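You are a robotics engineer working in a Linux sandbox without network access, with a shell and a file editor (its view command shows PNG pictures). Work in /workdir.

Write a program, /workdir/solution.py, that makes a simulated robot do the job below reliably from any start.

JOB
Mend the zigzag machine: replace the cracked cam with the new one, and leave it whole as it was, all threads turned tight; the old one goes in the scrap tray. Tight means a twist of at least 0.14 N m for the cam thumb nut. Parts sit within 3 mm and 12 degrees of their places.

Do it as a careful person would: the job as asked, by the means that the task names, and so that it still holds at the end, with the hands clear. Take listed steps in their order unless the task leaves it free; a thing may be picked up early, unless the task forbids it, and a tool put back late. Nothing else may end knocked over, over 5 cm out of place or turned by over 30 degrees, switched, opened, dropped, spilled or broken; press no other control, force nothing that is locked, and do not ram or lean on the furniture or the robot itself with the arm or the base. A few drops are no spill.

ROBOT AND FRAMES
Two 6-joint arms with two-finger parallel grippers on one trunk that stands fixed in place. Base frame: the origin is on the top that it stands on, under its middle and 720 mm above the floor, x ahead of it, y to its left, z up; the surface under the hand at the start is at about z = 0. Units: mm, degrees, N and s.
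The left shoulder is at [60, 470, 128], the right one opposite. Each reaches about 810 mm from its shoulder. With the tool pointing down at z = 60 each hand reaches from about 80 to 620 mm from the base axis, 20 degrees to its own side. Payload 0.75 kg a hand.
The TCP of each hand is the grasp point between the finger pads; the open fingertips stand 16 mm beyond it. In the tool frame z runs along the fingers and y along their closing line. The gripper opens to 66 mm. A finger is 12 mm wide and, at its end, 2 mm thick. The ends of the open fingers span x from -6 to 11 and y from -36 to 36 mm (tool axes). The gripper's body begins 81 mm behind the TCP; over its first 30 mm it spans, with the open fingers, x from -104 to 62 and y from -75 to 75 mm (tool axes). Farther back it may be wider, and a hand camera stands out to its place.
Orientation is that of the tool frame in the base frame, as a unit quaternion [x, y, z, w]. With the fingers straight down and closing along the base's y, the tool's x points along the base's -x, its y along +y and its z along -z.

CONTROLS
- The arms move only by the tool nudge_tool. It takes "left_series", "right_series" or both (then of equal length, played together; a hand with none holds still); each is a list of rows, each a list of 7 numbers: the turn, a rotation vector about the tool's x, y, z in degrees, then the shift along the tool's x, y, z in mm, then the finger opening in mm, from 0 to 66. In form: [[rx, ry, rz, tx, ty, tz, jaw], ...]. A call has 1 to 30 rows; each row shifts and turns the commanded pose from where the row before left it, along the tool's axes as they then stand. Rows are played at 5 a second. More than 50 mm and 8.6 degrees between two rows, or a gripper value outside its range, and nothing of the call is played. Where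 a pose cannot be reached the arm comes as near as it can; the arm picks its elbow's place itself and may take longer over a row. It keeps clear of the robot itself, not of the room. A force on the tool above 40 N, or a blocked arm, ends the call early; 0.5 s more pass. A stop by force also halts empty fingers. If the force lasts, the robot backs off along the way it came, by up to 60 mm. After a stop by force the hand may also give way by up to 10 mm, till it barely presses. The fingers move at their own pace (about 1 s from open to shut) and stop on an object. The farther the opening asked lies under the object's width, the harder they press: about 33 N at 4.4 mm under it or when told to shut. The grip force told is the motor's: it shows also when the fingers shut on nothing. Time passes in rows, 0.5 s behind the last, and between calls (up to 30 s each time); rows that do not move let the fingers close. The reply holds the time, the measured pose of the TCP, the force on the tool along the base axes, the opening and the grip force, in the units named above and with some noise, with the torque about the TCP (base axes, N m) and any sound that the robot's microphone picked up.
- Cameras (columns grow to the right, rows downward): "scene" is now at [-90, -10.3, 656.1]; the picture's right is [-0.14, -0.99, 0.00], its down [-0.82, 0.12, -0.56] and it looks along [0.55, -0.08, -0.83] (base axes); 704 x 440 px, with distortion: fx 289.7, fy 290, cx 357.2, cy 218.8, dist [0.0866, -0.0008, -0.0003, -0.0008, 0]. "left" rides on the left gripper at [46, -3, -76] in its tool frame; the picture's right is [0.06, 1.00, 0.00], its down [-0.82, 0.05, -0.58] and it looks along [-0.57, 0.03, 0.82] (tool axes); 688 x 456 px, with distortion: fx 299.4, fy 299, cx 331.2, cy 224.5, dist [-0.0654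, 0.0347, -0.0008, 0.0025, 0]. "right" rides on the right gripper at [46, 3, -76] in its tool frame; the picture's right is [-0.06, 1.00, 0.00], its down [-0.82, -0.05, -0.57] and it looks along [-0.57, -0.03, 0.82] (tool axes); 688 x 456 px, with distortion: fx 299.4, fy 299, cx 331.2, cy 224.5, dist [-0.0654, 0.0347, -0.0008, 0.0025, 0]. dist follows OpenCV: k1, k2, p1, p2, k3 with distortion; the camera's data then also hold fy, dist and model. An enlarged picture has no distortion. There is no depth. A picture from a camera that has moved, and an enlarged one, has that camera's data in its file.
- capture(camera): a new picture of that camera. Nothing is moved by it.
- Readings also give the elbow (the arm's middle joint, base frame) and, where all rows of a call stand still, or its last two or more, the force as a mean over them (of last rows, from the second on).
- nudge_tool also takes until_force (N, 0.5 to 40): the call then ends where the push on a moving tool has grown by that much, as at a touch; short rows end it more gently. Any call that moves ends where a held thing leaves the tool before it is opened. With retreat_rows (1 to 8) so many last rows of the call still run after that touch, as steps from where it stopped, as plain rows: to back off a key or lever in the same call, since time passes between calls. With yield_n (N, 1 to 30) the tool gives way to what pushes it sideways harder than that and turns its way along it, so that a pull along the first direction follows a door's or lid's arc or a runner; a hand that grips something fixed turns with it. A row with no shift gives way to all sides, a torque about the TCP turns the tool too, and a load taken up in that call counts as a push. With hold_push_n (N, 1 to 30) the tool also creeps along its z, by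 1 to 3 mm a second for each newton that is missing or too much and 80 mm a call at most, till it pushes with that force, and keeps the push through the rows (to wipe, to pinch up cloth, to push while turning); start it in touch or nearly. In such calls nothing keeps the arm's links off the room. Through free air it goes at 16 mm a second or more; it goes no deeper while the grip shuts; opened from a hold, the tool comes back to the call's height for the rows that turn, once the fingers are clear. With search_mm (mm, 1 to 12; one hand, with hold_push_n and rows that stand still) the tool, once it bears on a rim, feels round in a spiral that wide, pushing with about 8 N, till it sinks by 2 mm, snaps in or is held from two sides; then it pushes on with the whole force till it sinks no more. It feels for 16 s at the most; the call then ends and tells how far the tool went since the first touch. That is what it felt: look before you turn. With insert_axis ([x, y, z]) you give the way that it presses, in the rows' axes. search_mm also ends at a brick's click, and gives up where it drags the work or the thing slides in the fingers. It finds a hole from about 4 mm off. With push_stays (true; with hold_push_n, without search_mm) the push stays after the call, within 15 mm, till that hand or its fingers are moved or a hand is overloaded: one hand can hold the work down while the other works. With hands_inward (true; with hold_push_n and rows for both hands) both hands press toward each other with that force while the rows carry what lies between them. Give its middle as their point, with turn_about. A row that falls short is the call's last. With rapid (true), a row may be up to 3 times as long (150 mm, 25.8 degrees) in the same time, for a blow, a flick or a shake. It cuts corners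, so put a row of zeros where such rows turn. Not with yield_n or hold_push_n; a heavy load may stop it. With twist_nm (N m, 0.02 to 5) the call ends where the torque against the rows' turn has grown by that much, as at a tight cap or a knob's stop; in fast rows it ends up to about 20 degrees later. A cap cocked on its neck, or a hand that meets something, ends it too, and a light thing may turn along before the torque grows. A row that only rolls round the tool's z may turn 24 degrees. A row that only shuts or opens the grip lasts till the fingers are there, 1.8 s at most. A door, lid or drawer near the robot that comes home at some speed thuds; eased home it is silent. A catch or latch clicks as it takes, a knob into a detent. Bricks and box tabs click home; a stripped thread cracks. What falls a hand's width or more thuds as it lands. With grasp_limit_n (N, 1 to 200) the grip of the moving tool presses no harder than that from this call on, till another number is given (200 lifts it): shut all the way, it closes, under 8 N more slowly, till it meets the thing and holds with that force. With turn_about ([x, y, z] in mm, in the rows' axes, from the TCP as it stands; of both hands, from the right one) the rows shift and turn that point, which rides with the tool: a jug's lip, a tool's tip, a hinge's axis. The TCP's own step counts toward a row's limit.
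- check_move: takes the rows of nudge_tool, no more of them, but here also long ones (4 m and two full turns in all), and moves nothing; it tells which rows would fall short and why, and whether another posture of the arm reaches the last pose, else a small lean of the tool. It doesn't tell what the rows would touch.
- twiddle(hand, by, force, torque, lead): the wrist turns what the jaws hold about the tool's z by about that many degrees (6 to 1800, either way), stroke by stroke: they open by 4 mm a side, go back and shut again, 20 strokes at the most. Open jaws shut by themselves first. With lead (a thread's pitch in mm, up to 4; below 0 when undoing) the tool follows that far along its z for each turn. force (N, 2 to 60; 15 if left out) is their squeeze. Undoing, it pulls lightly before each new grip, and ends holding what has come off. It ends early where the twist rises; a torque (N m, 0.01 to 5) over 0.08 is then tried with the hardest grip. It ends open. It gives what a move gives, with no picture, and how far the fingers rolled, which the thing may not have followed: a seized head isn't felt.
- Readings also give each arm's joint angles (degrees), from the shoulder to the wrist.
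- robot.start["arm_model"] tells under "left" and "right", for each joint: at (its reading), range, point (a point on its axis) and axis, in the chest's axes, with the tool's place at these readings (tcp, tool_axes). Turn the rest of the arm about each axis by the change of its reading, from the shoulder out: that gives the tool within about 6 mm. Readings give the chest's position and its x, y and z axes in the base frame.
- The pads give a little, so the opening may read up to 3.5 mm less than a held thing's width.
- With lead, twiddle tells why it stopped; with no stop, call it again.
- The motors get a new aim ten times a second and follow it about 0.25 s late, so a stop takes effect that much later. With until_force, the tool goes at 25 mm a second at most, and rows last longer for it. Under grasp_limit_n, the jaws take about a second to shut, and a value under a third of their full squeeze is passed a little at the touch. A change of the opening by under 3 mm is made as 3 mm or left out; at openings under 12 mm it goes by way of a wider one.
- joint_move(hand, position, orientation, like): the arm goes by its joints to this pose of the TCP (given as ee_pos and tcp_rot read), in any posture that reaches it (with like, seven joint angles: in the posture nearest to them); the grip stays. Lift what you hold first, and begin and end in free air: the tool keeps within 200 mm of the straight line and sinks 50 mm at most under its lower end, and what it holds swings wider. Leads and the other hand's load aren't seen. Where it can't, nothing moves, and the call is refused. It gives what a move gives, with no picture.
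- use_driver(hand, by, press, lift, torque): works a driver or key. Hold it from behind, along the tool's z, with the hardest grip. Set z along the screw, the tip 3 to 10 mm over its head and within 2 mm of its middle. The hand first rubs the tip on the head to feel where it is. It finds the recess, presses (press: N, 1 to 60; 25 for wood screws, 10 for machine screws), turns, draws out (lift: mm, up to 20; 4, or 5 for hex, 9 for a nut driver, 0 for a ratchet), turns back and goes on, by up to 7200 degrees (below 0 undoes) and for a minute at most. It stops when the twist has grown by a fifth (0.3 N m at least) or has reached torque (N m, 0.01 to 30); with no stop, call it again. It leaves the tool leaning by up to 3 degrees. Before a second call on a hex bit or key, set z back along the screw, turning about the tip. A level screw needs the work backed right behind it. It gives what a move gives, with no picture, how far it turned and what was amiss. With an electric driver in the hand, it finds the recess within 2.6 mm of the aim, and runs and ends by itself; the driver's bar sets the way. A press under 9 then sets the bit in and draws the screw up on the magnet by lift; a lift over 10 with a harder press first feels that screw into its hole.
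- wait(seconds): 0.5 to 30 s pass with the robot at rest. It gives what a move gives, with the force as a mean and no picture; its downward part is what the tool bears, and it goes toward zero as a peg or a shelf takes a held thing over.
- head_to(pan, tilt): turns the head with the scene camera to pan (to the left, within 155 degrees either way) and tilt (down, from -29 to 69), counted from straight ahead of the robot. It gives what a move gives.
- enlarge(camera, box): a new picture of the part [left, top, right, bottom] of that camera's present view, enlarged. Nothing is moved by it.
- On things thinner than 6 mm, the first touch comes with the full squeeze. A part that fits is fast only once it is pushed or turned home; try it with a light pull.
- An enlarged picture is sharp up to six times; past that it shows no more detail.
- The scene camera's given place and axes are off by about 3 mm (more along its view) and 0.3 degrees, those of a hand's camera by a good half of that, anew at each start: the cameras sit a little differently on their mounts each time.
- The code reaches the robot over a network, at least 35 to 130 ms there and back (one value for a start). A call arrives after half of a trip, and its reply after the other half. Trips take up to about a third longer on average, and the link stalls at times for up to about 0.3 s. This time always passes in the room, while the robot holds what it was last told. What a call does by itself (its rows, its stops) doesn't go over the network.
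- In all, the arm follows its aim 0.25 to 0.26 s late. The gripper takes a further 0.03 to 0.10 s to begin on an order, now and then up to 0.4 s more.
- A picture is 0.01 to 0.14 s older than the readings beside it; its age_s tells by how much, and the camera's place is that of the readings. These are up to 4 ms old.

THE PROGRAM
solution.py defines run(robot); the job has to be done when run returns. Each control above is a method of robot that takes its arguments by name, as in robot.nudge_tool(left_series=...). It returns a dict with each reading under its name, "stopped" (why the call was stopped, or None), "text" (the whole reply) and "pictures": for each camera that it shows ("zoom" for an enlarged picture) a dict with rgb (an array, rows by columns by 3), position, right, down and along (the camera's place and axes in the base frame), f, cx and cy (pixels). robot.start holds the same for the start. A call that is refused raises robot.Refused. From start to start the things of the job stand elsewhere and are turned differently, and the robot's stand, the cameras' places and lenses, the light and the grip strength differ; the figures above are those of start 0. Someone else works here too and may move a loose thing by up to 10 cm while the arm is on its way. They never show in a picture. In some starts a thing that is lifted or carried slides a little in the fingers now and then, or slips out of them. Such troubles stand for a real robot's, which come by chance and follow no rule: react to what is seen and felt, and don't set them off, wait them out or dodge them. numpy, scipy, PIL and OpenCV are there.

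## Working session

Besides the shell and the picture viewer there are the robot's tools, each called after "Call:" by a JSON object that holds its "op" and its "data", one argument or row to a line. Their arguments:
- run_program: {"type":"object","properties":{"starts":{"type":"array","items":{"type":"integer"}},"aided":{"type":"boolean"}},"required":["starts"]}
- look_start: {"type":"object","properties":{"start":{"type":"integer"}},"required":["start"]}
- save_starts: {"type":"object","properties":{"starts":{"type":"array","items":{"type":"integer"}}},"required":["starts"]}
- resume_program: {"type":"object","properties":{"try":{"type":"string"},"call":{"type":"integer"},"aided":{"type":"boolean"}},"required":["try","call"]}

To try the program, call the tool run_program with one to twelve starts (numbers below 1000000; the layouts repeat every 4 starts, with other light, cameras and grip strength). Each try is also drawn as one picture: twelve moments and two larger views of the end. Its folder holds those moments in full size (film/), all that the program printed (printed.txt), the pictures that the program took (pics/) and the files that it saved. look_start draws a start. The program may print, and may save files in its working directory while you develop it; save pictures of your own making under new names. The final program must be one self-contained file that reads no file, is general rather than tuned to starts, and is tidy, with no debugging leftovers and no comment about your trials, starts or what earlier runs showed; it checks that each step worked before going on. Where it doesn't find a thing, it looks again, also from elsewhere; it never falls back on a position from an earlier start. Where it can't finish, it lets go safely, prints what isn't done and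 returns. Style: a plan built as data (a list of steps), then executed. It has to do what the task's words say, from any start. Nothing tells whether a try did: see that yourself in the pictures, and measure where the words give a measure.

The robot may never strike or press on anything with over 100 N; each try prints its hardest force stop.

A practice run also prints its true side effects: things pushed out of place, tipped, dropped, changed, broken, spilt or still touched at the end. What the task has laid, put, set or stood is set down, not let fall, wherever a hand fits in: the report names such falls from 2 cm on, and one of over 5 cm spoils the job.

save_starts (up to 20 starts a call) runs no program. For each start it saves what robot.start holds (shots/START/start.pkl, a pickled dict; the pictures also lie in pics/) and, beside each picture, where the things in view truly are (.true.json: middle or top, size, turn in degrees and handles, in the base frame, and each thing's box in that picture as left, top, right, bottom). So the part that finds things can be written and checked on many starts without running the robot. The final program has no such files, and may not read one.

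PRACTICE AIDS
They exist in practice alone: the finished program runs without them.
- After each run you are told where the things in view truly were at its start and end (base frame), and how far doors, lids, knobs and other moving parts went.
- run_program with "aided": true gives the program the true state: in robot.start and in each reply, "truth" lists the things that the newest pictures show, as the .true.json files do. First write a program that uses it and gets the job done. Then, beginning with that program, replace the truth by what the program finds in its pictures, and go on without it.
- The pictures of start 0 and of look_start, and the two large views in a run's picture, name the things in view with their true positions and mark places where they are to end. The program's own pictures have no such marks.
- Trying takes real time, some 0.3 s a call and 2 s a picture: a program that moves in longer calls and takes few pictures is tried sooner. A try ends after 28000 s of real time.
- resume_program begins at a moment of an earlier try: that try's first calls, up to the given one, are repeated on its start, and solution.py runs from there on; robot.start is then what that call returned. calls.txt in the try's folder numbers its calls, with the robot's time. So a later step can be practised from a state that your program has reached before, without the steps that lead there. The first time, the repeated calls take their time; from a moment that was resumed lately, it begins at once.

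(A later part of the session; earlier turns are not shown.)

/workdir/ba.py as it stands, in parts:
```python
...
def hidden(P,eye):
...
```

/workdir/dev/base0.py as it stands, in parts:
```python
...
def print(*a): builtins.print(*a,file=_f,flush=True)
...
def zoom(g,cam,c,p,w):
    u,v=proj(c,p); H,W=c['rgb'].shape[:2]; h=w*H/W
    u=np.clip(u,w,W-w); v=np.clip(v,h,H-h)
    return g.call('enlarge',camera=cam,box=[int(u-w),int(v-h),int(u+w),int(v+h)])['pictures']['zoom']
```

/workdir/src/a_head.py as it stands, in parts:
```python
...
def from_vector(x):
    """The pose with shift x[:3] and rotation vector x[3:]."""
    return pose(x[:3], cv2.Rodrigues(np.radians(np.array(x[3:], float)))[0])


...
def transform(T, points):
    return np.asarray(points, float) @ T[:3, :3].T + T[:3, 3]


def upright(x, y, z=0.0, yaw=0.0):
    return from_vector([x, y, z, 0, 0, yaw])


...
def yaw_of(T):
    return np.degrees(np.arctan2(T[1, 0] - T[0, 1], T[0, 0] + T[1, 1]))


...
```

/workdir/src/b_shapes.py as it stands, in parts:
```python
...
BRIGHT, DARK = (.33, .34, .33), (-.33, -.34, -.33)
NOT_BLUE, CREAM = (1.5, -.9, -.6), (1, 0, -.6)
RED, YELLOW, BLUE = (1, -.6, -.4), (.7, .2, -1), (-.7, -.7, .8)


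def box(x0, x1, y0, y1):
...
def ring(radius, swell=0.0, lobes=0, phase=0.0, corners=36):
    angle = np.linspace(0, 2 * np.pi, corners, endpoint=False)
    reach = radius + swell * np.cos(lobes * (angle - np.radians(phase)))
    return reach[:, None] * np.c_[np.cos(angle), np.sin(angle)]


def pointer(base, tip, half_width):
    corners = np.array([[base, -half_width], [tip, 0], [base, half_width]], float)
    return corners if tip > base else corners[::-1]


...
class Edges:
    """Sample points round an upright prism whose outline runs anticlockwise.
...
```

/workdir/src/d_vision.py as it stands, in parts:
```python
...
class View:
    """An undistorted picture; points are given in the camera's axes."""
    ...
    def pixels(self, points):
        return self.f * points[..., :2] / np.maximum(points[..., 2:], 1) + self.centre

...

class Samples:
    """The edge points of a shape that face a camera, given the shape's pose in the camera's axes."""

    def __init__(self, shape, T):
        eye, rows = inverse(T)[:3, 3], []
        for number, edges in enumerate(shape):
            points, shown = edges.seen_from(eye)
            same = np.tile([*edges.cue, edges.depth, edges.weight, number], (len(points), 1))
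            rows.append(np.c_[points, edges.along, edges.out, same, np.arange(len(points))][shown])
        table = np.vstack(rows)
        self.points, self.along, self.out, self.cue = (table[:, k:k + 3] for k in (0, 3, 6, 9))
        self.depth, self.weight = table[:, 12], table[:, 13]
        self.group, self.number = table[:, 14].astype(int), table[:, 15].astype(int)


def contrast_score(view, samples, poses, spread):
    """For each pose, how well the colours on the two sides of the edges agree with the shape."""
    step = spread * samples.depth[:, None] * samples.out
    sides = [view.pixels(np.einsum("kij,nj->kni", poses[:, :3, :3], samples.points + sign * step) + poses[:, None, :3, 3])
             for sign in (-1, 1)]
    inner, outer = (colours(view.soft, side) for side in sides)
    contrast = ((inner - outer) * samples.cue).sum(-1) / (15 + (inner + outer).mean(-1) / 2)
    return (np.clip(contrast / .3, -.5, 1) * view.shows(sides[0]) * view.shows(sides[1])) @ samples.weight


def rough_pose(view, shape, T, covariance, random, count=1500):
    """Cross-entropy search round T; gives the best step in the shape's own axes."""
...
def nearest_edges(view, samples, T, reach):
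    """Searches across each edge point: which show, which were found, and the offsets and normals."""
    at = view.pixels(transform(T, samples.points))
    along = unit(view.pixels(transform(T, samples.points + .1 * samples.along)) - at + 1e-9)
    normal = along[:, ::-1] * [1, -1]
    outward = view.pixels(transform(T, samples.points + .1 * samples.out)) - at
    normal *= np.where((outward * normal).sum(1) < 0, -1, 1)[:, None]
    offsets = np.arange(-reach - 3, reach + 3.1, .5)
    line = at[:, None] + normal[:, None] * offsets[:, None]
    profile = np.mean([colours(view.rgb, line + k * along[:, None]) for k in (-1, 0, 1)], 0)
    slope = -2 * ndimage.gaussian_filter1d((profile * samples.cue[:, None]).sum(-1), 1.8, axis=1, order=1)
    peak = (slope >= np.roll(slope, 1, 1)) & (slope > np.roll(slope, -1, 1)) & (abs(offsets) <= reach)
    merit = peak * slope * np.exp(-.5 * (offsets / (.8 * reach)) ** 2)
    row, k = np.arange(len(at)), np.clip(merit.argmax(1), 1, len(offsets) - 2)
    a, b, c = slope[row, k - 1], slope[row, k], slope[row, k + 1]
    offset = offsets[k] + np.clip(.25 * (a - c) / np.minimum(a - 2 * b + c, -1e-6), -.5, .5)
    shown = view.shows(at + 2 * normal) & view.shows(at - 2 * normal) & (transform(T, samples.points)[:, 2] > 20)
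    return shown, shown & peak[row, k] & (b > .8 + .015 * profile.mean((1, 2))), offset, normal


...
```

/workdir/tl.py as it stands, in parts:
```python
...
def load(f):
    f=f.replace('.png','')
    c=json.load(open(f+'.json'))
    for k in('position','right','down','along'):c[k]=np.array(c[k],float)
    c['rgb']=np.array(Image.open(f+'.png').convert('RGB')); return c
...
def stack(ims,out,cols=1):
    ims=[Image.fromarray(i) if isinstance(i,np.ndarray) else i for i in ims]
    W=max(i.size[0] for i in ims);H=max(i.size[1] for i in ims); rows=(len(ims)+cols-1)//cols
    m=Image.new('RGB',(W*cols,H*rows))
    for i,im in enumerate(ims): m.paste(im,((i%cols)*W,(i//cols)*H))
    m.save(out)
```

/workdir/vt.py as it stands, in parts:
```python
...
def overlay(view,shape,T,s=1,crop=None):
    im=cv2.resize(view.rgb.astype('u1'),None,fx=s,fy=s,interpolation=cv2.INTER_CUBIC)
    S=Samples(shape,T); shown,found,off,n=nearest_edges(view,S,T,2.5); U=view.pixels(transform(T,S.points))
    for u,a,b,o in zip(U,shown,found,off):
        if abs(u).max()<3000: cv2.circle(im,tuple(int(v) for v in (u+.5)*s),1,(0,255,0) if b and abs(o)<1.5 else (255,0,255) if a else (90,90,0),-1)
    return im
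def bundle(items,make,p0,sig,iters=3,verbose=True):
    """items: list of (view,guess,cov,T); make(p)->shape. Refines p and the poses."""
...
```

View /tmp/a.png

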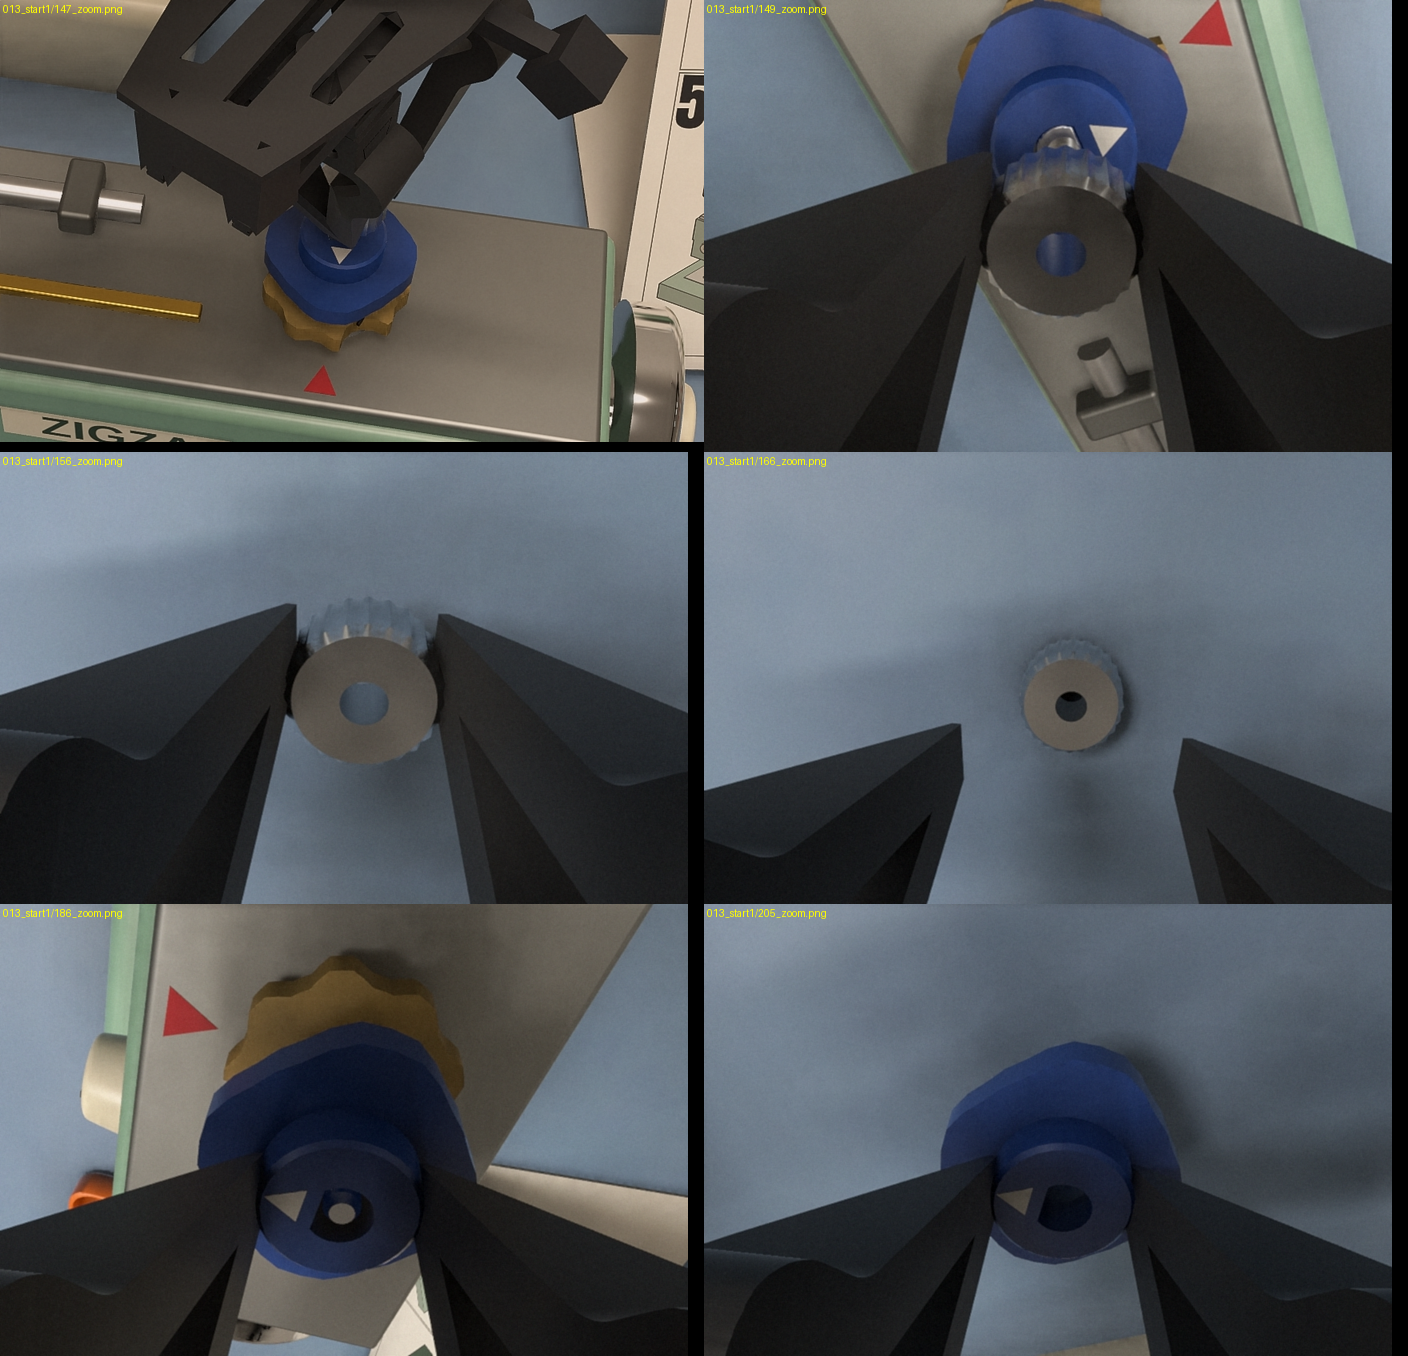

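View /tmp/b.png

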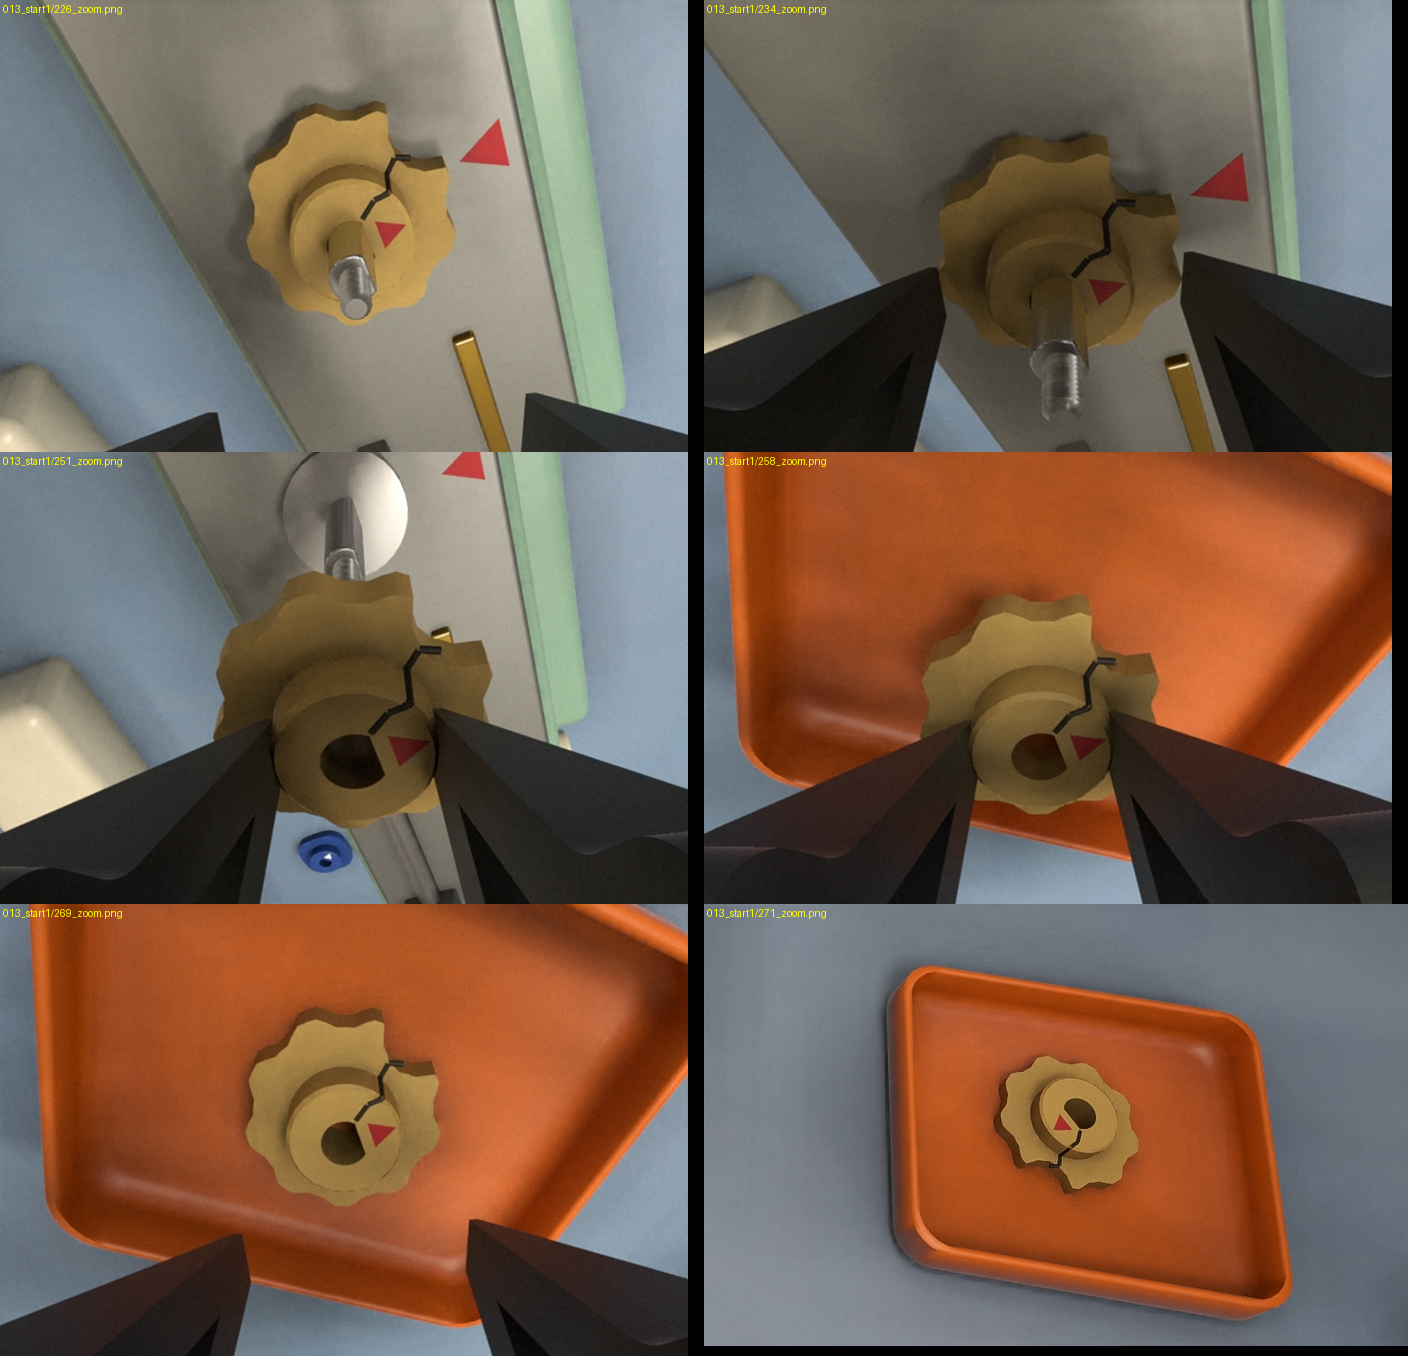

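```bash
cd /workdir && cat > rv.py <<'E'
from vt import *
def runfits(run):
    z=sorted(glob.glob(f'/workdir/runs/{run}/pics/*zoom.png')); F=pickle.load(open(f'/workdir/runs/{run}/fits.pkl','rb'))
    for f in F: f['file']=z[f['zoom']]
    return F
def view_of(f):
    v=View(load(f['file'])); v.hidden=np.unpackbits(f['hidden'])[:v.hidden.size].reshape(v.hidden.shape); return v
def rect(v,T,z,R=28,s=12,marks=()):
    a=(np.arange(2*R*s)+.5)/s-R; X,Y=np.meshgrid(a,-a)
    uv=v.pixels(transform(T,np.stack([X,Y,0*X+z],-1))).astype('f4'); im=cv2.remap(v.rgb,uv[...,0],uv[...,1],cv2.INTER_CUBIC)
    im=np.clip(im*min(2.5,230/np.percentile(im,99)),0,255).astype('u1')
    for p in marks: cv2.circle(im,(int((p[0]+R)*s),int((R-p[1])*s)),1,(0,255,0),-1)
    return im
E
python3 - <<'E'
from rv import *
F=runfits('013_start1')
for i,f in enumerate(F): print(i,f['call'],f['thing'],f['camera'],f['file'][-12:-9],round(f['support'],2),end=' | ')
def pick(call,thing): return [f for f in F if f['call']==call and f['thing']==thing][-1]
ims=[]
for call,th in ((7,'new cam'),(185,'scallop cam'),(187,'scallop cam'),(194,'cracked cam')):
    try: f=pick(call,th)
    except: f=[f for f in F if f['thing']==th][-1]
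    ims.append(rect(view_of(f),f['pose'],8,marks=np.vstack([ring(20,corners=72),ring(23,corners=72)])))
stack(ims,'/tmp/a.png',2)
E
```

```text
0 5 cover scene 005 0.98 | 1 6 cover scene 006 0.99 | 2 7 new cam scene 007 0.88 | 3 7 new cam scene 007 0.86 | 4 11 cover left 013 0.87 | 5 13 cover left 015 0.84 | 6 16 cover left 019 0.94 | 7 21 cover left 025 0.95 | 8 22 cover scene 026 0.99 | 9 30 cover left 036 0.89 | 10 32 cover scene 039 1.0 | 11 33 machine scene 040 0.74 | 12 34 scallop cam scene 041 0.54 | 13 35 nut scene 042 0.7 | 14 37 machine left 045 0.96 | 15 38 scallop cam left 046 0.5 | 16 39 nut left 047 0.57 | 17 42 machine left 051 0.87 | 18 43 scallop cam left 052 0.47 | 19 44 nut left 053 0.55 | 20 124 nut left 149 0.21 | 21 126 nut left 151 0.42 | 22 127 nut scene 152 1.0 | 23 130 nut left 156 0.38 | 24 131 nut scene 157 0.45 | 25 139 nut left 166 0.68 | 26 141 nut scene 168 0.6 | 27 142 scallop cam scene 169 0.48 | 28 145 machine left 173 0.89 | 29 146 scallop cam left 174 0.46 | 30 148 machine left 176 0.76 | 31 149 scallop cam left 177 0.54 | 32 153 scallop cam left 181 0.7 | 33 155 scallop cam left 183 0.74 | 34 157 scallop cam left 186 0.74 | 35 158 scallop cam scene 187 0.0 | 36 160 scallop cam left 189 0.79 | 37 161 scallop cam scene 190 0.0 | 38 163 scallop cam left 192 0.74 | 39 164 scallop cam scene 193 1.0 | 40 166 scallop cam left 195 0.74 | 41 167 scallop cam scene 196 1.0 | 42 169 scallop cam left 199 0.74 | 43 170 scallop cam scene 200 1.0 | 44 171 machine left 201 1.0 | 45 175 scallop cam left 205 0.82 | 46 176 scallop cam scene 206 1.0 | 47 185 scallop cam left 216 0.82 | 48 187 scallop cam scene 218 0.98 | 49 193 machine right 225 1.0 | 50 194 cracked cam right 226 0.69 | 51 196 machine right 228 0.98 | 52 197 cracked cam right 229 0.48 |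 53 201 cracked cam right 234 0.48 | 54 203 cracked cam right 236 0.41 | 55 205 cracked cam right 238 0.43 | 56 206 cracked cam scene 239 0.0 | 57 208 cracked cam right 241 0.59 | 58 209 cracked cam scene 242 0.0 | 59 211 cracked cam right 244 0.7 | 60 212 cracked cam scene 245 0.0 | 61 214 cracked cam right 248 0.68 | 62 215 cracked cam scene 249 0.0 | 63 217 cracked cam right 251 0.68 | 64 218 cracked cam scene 252 1.0 | 65 219 machine right 253 0.98 | 66 224 cracked cam right 258 0.31 | 67 225 cracked cam scene 259 0.0 | 68 234 cracked cam right 269 0.07 | 69 236 cracked cam scene 271 0.32 | 70 241 machine left 277 0.89 | 71 244 machine left 280 0.76 | 72 247 machine left 283 0.91 | 
```

View /tmp/a.png

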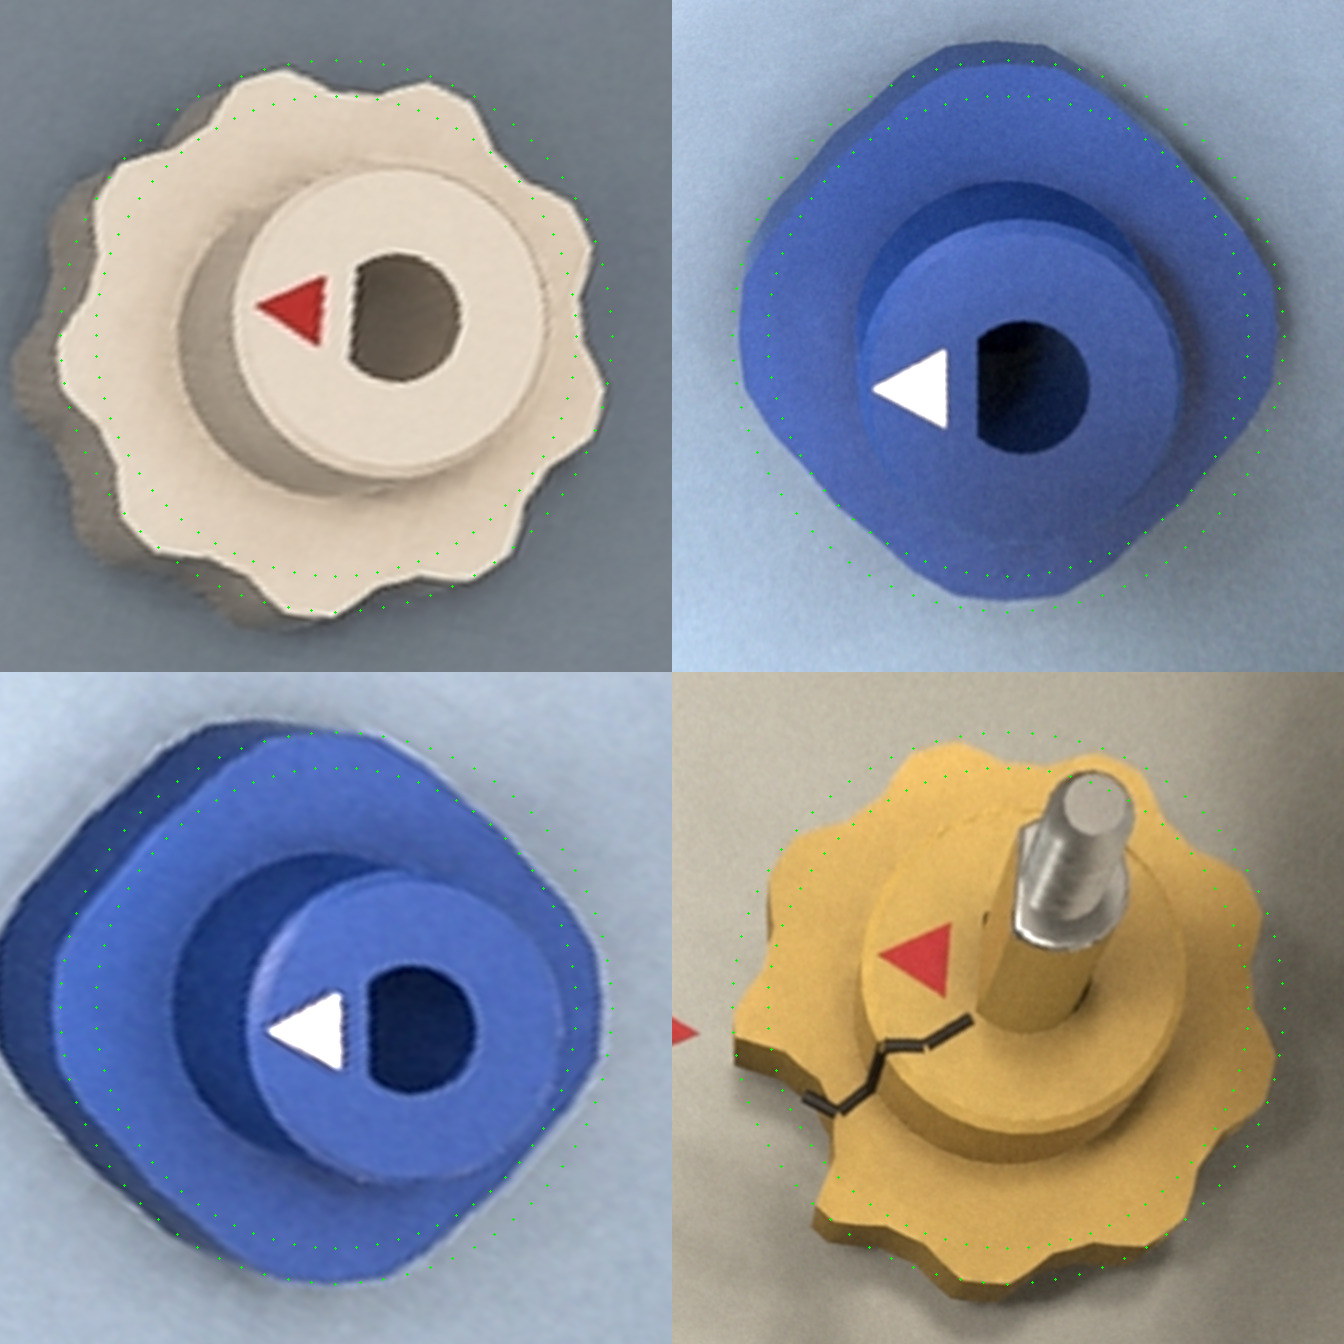

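```bash
cd /workdir && python3 - <<'E'
s=open('src/b_shapes.py').read()
s=s.replace('''RED, YELLOW, BLUE = (1, -.6, -.4), (.7, .2, -1), (-.7, -.7, .8)
''','''RED, YELLOW, BLUE = (1, -.6, -.4), (.7, .2, -1), (-.7, -.7, .8)
ANY = (0, 0, 0)  # shiny things may differ from what lies round them in any way
''')
open('src/b_shapes.py','w').write(s)
s=open('src/d_vision.py').read()
s=s.replace('''class Samples:''','''def strength(change, cue):
    """How much a change of colour agrees with a cue."""
    return np.where(cue.any(-1), (change * cue).sum(-1), .6 * np.linalg.norm(change, axis=-1))


class Samples:''')
s=s.replace("contrast = ((inner - outer) * samples.cue).sum(-1) / (15","contrast = strength(inner - outer, samples.cue) / (15")
s=s.replace("slope = -2 * ndimage.gaussian_filter1d((profile * samples.cue[:, None]).sum(-1), 1.8, axis=1, order=1)","slope = strength(-2 * ndimage.gaussian_filter1d(profile, 1.8, axis=1, order=1), samples.cue[:, None])")
open('src/d_vision.py','w').write(s)
E
cat > cb2.py <<'E'
from rv import *
F=runfits('013_start1')
def items(idx,F=F): return [(view_of(F[i]),F[i]['guess'],F[i]['S']*2+np.diag([.3,.3,.3,.3,.3,4]),F[i]['pose']) for i in idx]
def poly(r,off,n=36):
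    a=np.linspace(0,2*np.pi,n,endpoint=False)+np.radians(off); return np.resize(r,n)[:,None]*np.c_[np.cos(a),np.sin(a)]
def hubparts(p,mc):
    bore=np.maximum(ring(p['rb'],corners=16),[-p['flat'],-9])
    return [Edges(bore,16,16,DARK,1.5,weight=.7),Edges(pointer(-p['mb'],-p['mt'],p['mw']),p['mz'],p['mz'],mc,1,(3,),margin=1)]
hub=dict(rb=5.3,flat=3.6,mb=5.5,mt=11.3,mw=3,mz=16); hs=dict(rb=.3,flat=.3,mb=.3,mt=.5,mw=.3,mz=.1)
def blue(p): return [Edges(poly([p['r%d'%k] for k in range(9)],p['off']),p['z0'],p['z1'],BLUE,3)]+hubparts(p,BRIGHT)
p0={**hub,**{'r%d'%k:21.2+1.3*np.cos(np.radians(40*k)) for k in range(9)},'off':0,'z0':0,'z1':8}
it=items([27,29,31,32,33,34,38,42,45,47,48])
p,Ts=bundle(it,blue,p0,{**hs,**{'r%d'%k:.7 for k in range(9)},'z0':.5,'z1':.5},6)
stack([overlay(i[0],blue(p),T) for i,T in zip(it,Ts)][:6]+[overlay(i[0],blue(p),T) for i,T in zip(it,Ts)][-3:],'/tmp/a.png',3)
E
python3 cb2.py
```

```text
{'rb': (5.41, 0.02), 'flat': (3.62, 0.03), 'mb': (6.06, 0.03), 'mt': (11.93, 0.08), 'mw': (3.17, 0.04), 'mz': (16.05, 0.05), 'r0': (np.float64(23.14), 0.07), 'r1': (np.float64(22.66), 0.07), 'r2': (np.float64(22.35), 0.07), 'r3': (np.float64(20.72), 0.09), 'r4': (np.float64(20.82), 0.1), 'r5': (np.float64(20.73), 0.1), 'r6': (np.float64(20.8), 0.1), 'r7': (np.float64(22.47), 0.07), 'r8': (np.float64(22.67), 0.07), 'z0': (0.02, 0.07), 'z1': (7.15, 0.11)} support,res [0.95 0.13] min [0.89 0.07]
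```

View /tmp/a.png

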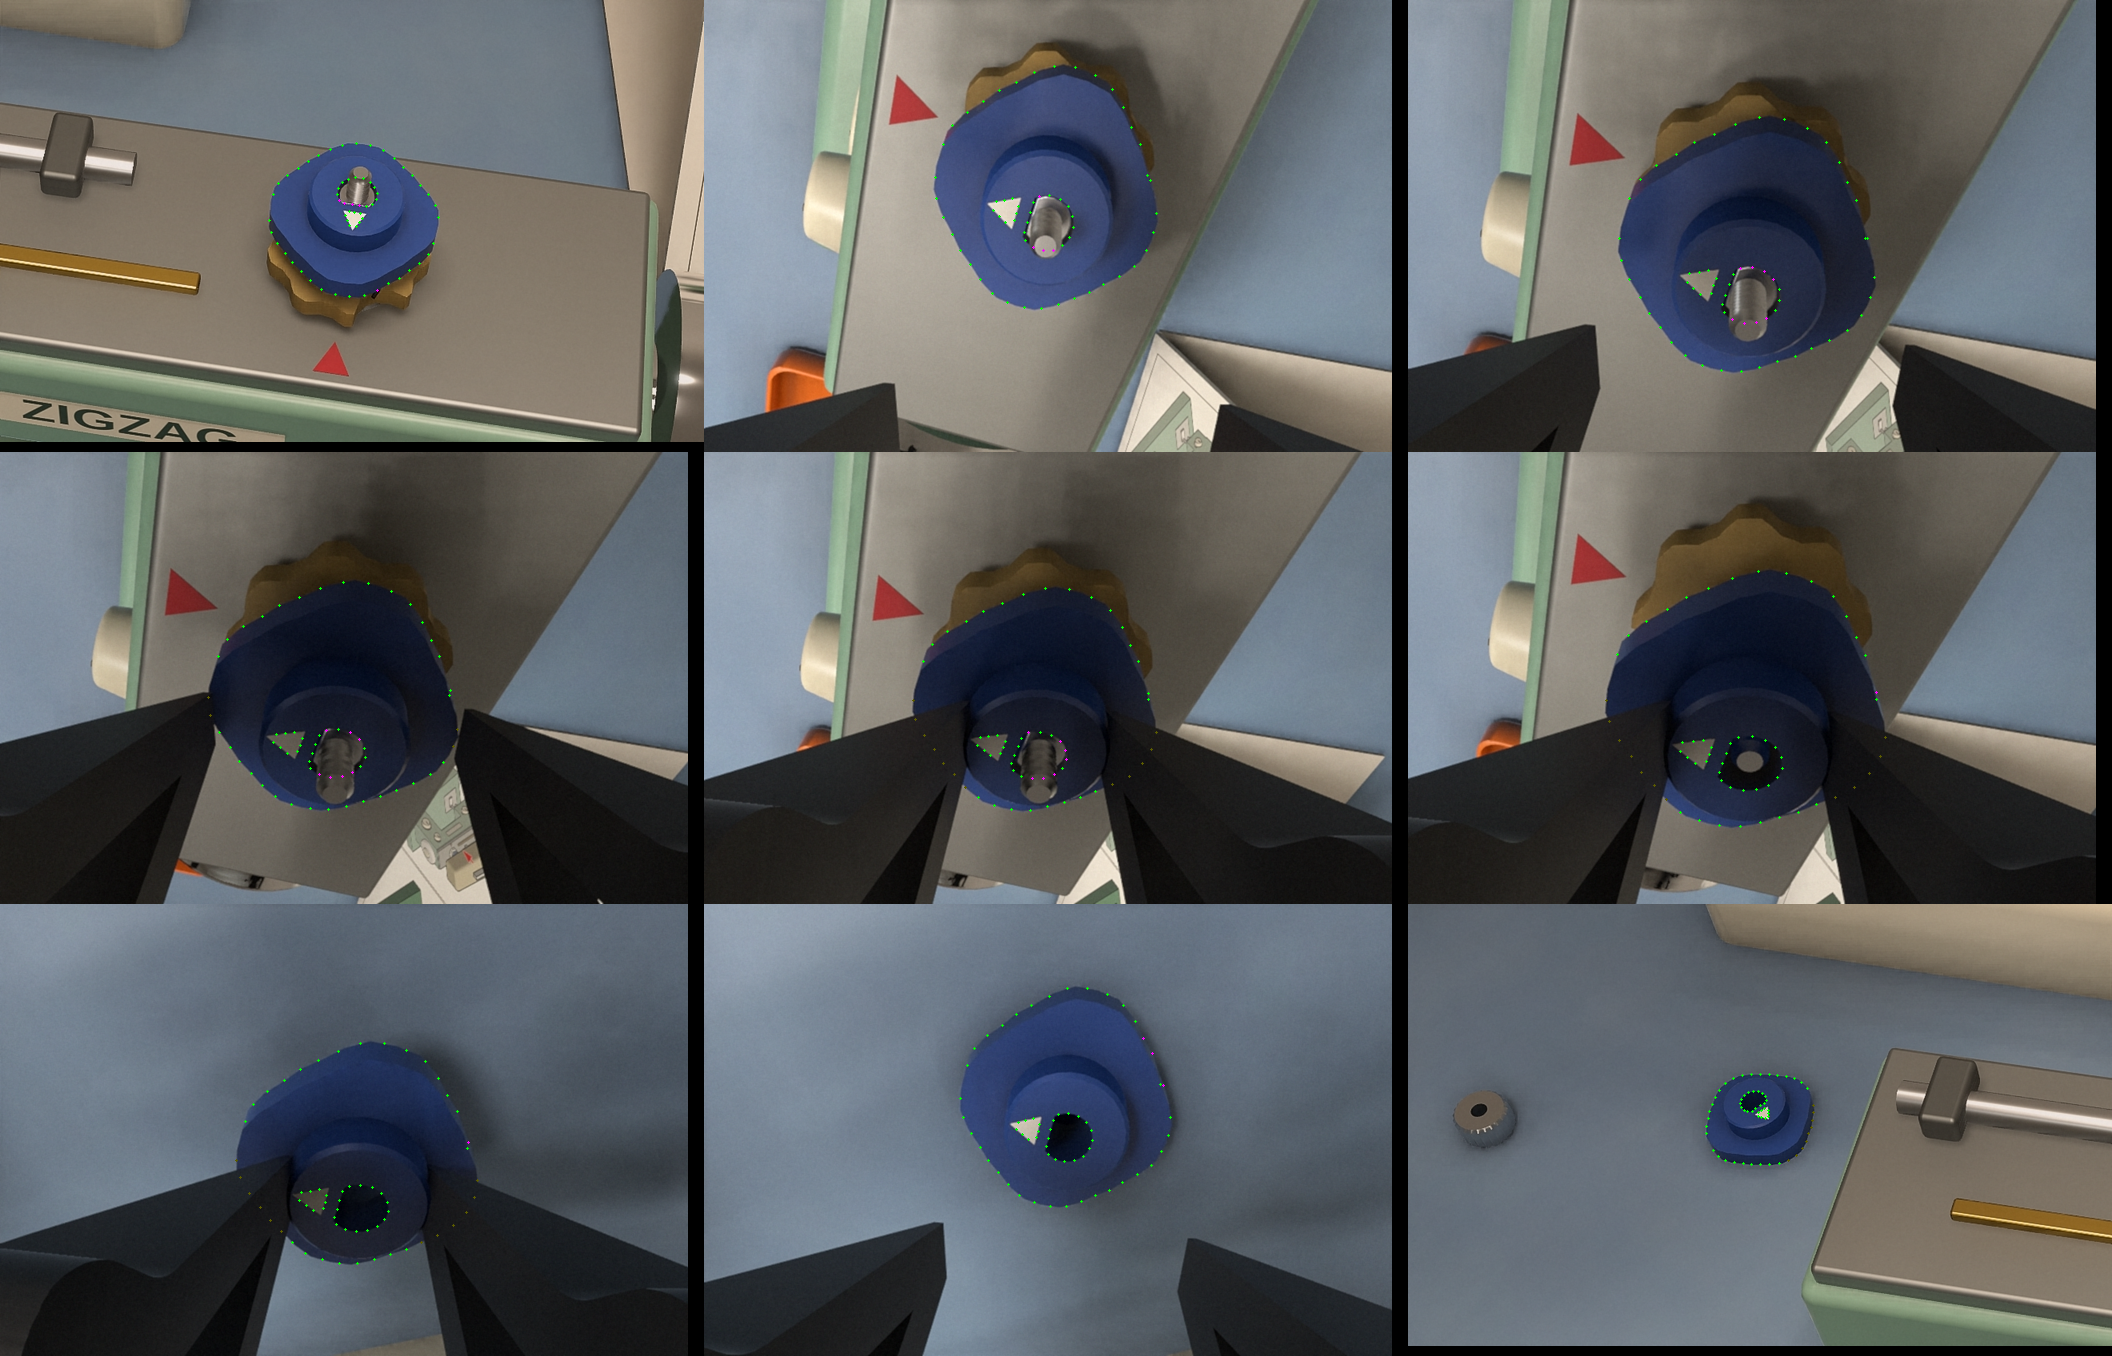

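```bash
cd /workdir && cat > cb3.py <<'E'
exec(open('cb2.py').read().split('def blue')[0])
hub=dict(rb=5.4,flat=3.62,mb=6.05,mt=11.93,mw=3.17,mz=16.05); hs={k:.05 for k in hub}
def zig(p): return poly([p['r%d'%k] for k in range(4)],0)
TAN=(.2,.9,-1.0)
def tan(p):
    o=zig(p); 
    for k in (19,20,21,22): o[k]*=p['c%d'%k]/np.linalg.norm(o[k])
    return [Edges(o,p['z0'],p['z1'],ANY,3)]+hubparts(p,(.3,-1,.2))
def white(p): return [Edges(zig(p),p['z0'],p['z1'],BRIGHT,3)]+hubparts(p,RED)
p0={**hub,'r0':20.5,'r1':20.3,'r2':22.9,'r3':22.6,'z0':0,'z1':7.2,'c19':19,'c20':17,'c21':17,'c22':20}
it=items([50,52,53,54,59,63,66,68,69])
it=[(v,g,S+np.diag([0,0,0,0,0,20]),T@upright(0,0,0,-5)) for v,g,S,T in it]
it[-2:]=[(v,g,S,g@from_vector(rough_pose(v,tan(p0),g,S,np.random.default_rng(0)))) for v,g,S,T in it[-2:]]
p,Ts=bundle(it,tan,p0,{**hs,**{'r%d'%k:.7 for k in range(4)},'z0':.2,'z1':.5,'c19':2,'c20':2,'c21':2,'c22':2},8)
ims=[overlay(i[0],tan(p),T) for i,T in zip(it,Ts)]
stack([ims[k] for k in (0,3,5,6,7,8)],'/tmp/a.png',3)
stack([rect(it[k][0],Ts[k],7.1,marks=tan(p)[0].points) for k in (7,8)],'/tmp/b.png',2)
E
python3 cb3.py
```

```text
{'rb': (5.42, 0.02), 'flat': (3.63, 0.03), 'mb': (6.16, 0.03), 'mt': (11.89, 0.04), 'mw': (3.08, 0.03), 'mz': (16.09, 0.03), 'r0': (22.35, 0.34), 'r1': (19.47, 0.3), 'r2': (22.52, 0.35), 'r3': (23.57, 0.36), 'z0': (-0.08, 0.07), 'z1': (7.17, 0.08), 'c19': (23.63, 0.37), 'c20': (15.03, 0.29), 'c21': (18.69, 0.36), 'c22': (17.54, 0.31)} support,res [0.85 0.14] min [0.73 0.11]
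```

View /tmp/b.png

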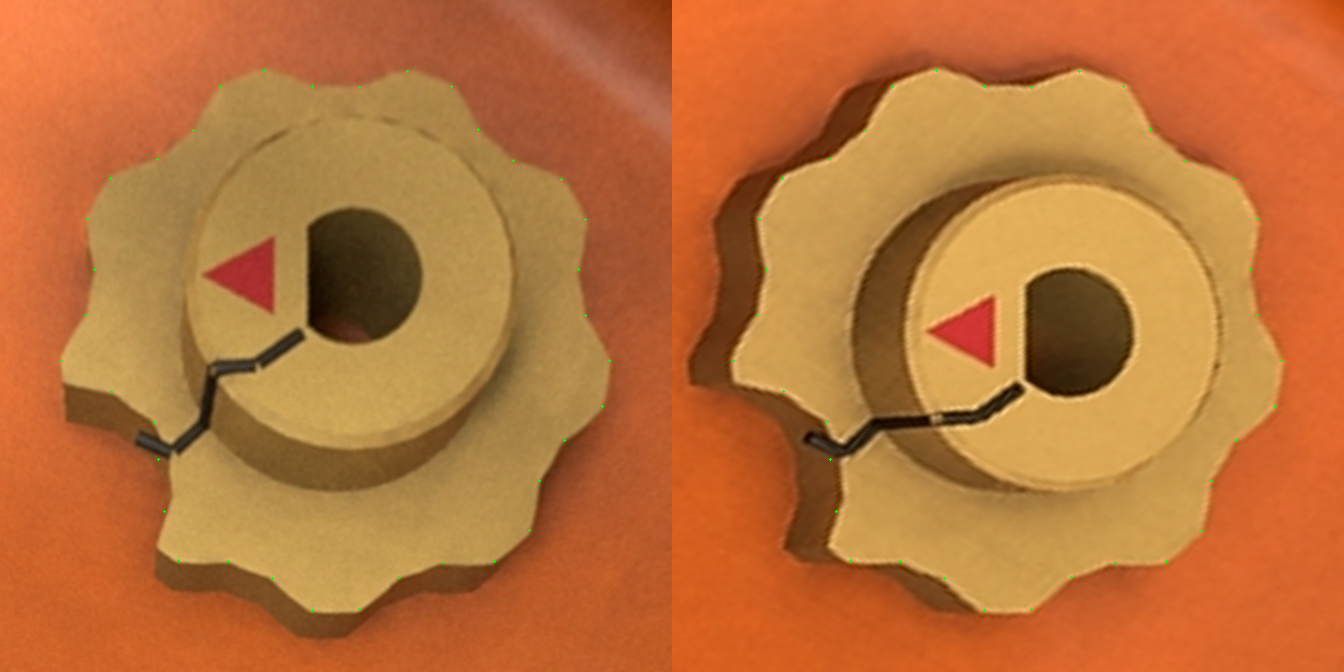

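```bash
cd /workdir && cat > cb3.py <<'E'
exec(open('cb2.py').read().split('def blue')[0])
hub=dict(rb=5.41,flat=3.62,mb=6.1,mt=11.9,mw=3.1,mz=16.05); hs={k:.05 for k in hub}
def zig(p): return poly([p['a'],p['a'],p['b'],p['b']],5)
def tan(p):
    o=zig(p); 
    for k in (19,20,21,22): o[k]*=p['c%d'%k]/np.linalg.norm(o[k])
    return [Edges(o,p['z0'],p['z1'],(0,.8,-1),3)]+hubparts(p,(.3,-1,.2))
def white(p): return [Edges(zig(p),p['z0'],p['z1'],BRIGHT,3)]+hubparts(p,RED)
p0={**hub,'a':20.9,'b':23,'z0':0,'z1':7.2,'c19':19,'c20':17,'c21':17,'c22':20}
it=items([50,52,53,54,59,63,66,68,69])
it=[(v,g,S+np.diag([0,0,0,0,0,20]),T@upright(0,0,0,-5)) for v,g,S,T in it]
it[-3:]=[(v,g,S,g@from_vector(rough_pose(v,tan(p0),g,S,np.random.default_rng(0)))) for v,g,S,T in it[-3:]]
p,Ts=bundle(it,tan,p0,{**hs,'a':.5,'b':.5,'z0':.2,'z1':.5,'c19':2,'c20':2,'c21':2,'c22':2},8)
ims=[overlay(i[0],tan(p),T) for i,T in zip(it,Ts)]
it=items([3]); it=[(v,g,S+np.diag([0,0,0,0,0,20]),T@upright(0,0,0,-5)) for v,g,S,T in it]
p,Ts=bundle(it,white,p,{**hs,'a':.5,'b':.5},4); print(yaw_of(F[3]['world']@Ts[0]))
def blue(p): return [Edges(poly([p['r%d'%k] for k in (0,1,2,3,4,3,2,1,0)],5),p['z0'],p['z1'],BLUE,3)]+hubparts(p,BRIGHT)
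p0={**hub,**{'r%d'%k:r for k,r in enumerate((23,22.6,21.6,20.8,20.8))},'z0':0,'z1':7.1}
it=items([27,29,31,32,33,34,38,42,45,47,48])
p,Ts=bundle(it,blue,p0,{**hs,**{'r%d'%k:.7 for k in range(5)},'z0':.5,'z1':.5},4)
def nut(p): return [Edges(ring(p['r'],corners=28),12,12,ANY,1.5),Edges(ring(p['h'],corners=16),p['z'],p['z'],ANY,1.2)]
it=items([13,16,19,20,21,23,25,26]); p0=dict(r=9.7,h=3.4,z=12)
it=[(v,g,S,g@from_vector(rough_pose(v,nut(p0),g,S,np.random.default_rng(0)))) for v,g,S,T in it]
p,Ts=bundle(it,nut,p0,dict(r=.5,h=.3,z=.3),5)
ims2=[overlay(i[0],nut(p),T) for i,T in zip(it,Ts)]
stack([ims[k] for k in (0,5,7)]+[ims2[k] for k in (0,2,3,4,5,6)],'/tmp/a.png',3)
E
python3 cb3.py
```

```text
{'rb': (5.4, 0.02), 'flat': (3.62, 0.03), 'mb': (6.15, 0.03), 'mt': (11.86, 0.04), 'mw': (3.04, 0.03), 'mz': (16.06, 0.03), 'a': (20.84, 0.05), 'b': (23.01, 0.06), 'z0': (0.11, 0.08), 'z1': (7.06, 0.11), 'c19': (18.56, 0.3), 'c20': (17.27, 0.27), 'c21': (16.29, 0.24), 'c22': (19.6, 0.31)} support,res [0.74 0.16] min [0.49 0.11]
{'rb': (5.4, 0.04), 'flat': (3.62, 0.05), 'mb': (6.15, 0.05), 'mt': (11.86, 0.05), 'mw': (3.03, 0.05), 'mz': (16.06, 0.05), 'a': (20.94, 0.08), 'b': (23.12, 0.09)} support,res [0.88 0.08] min [0.88 0.08]
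25.220713585212177
{'rb': (5.41, 0.02), 'flat': (3.63, 0.02), 'mb': (6.09, 0.02), 'mt': (11.93, 0.04), 'mw': (3.15, 0.03), 'mz': (16.09, 0.03), 'r0': (23.02, 0.04), 'r1': (22.99, 0.05), 'r2': (21.23, 0.05), 'r3': (20.98, 0.06), 'r4': (20.51, 0.06), 'z0': (0.06, 0.06), 'z1': (7.09, 0.11)} support,res [0.95 0.13] min [0.89 0.07]
{'r': (10.11, 0.03), 'h': (3.45, 0.01), 'z': (11.96, 0.03)} support,res [0.96 0.12] min [0.92 0.07]
```

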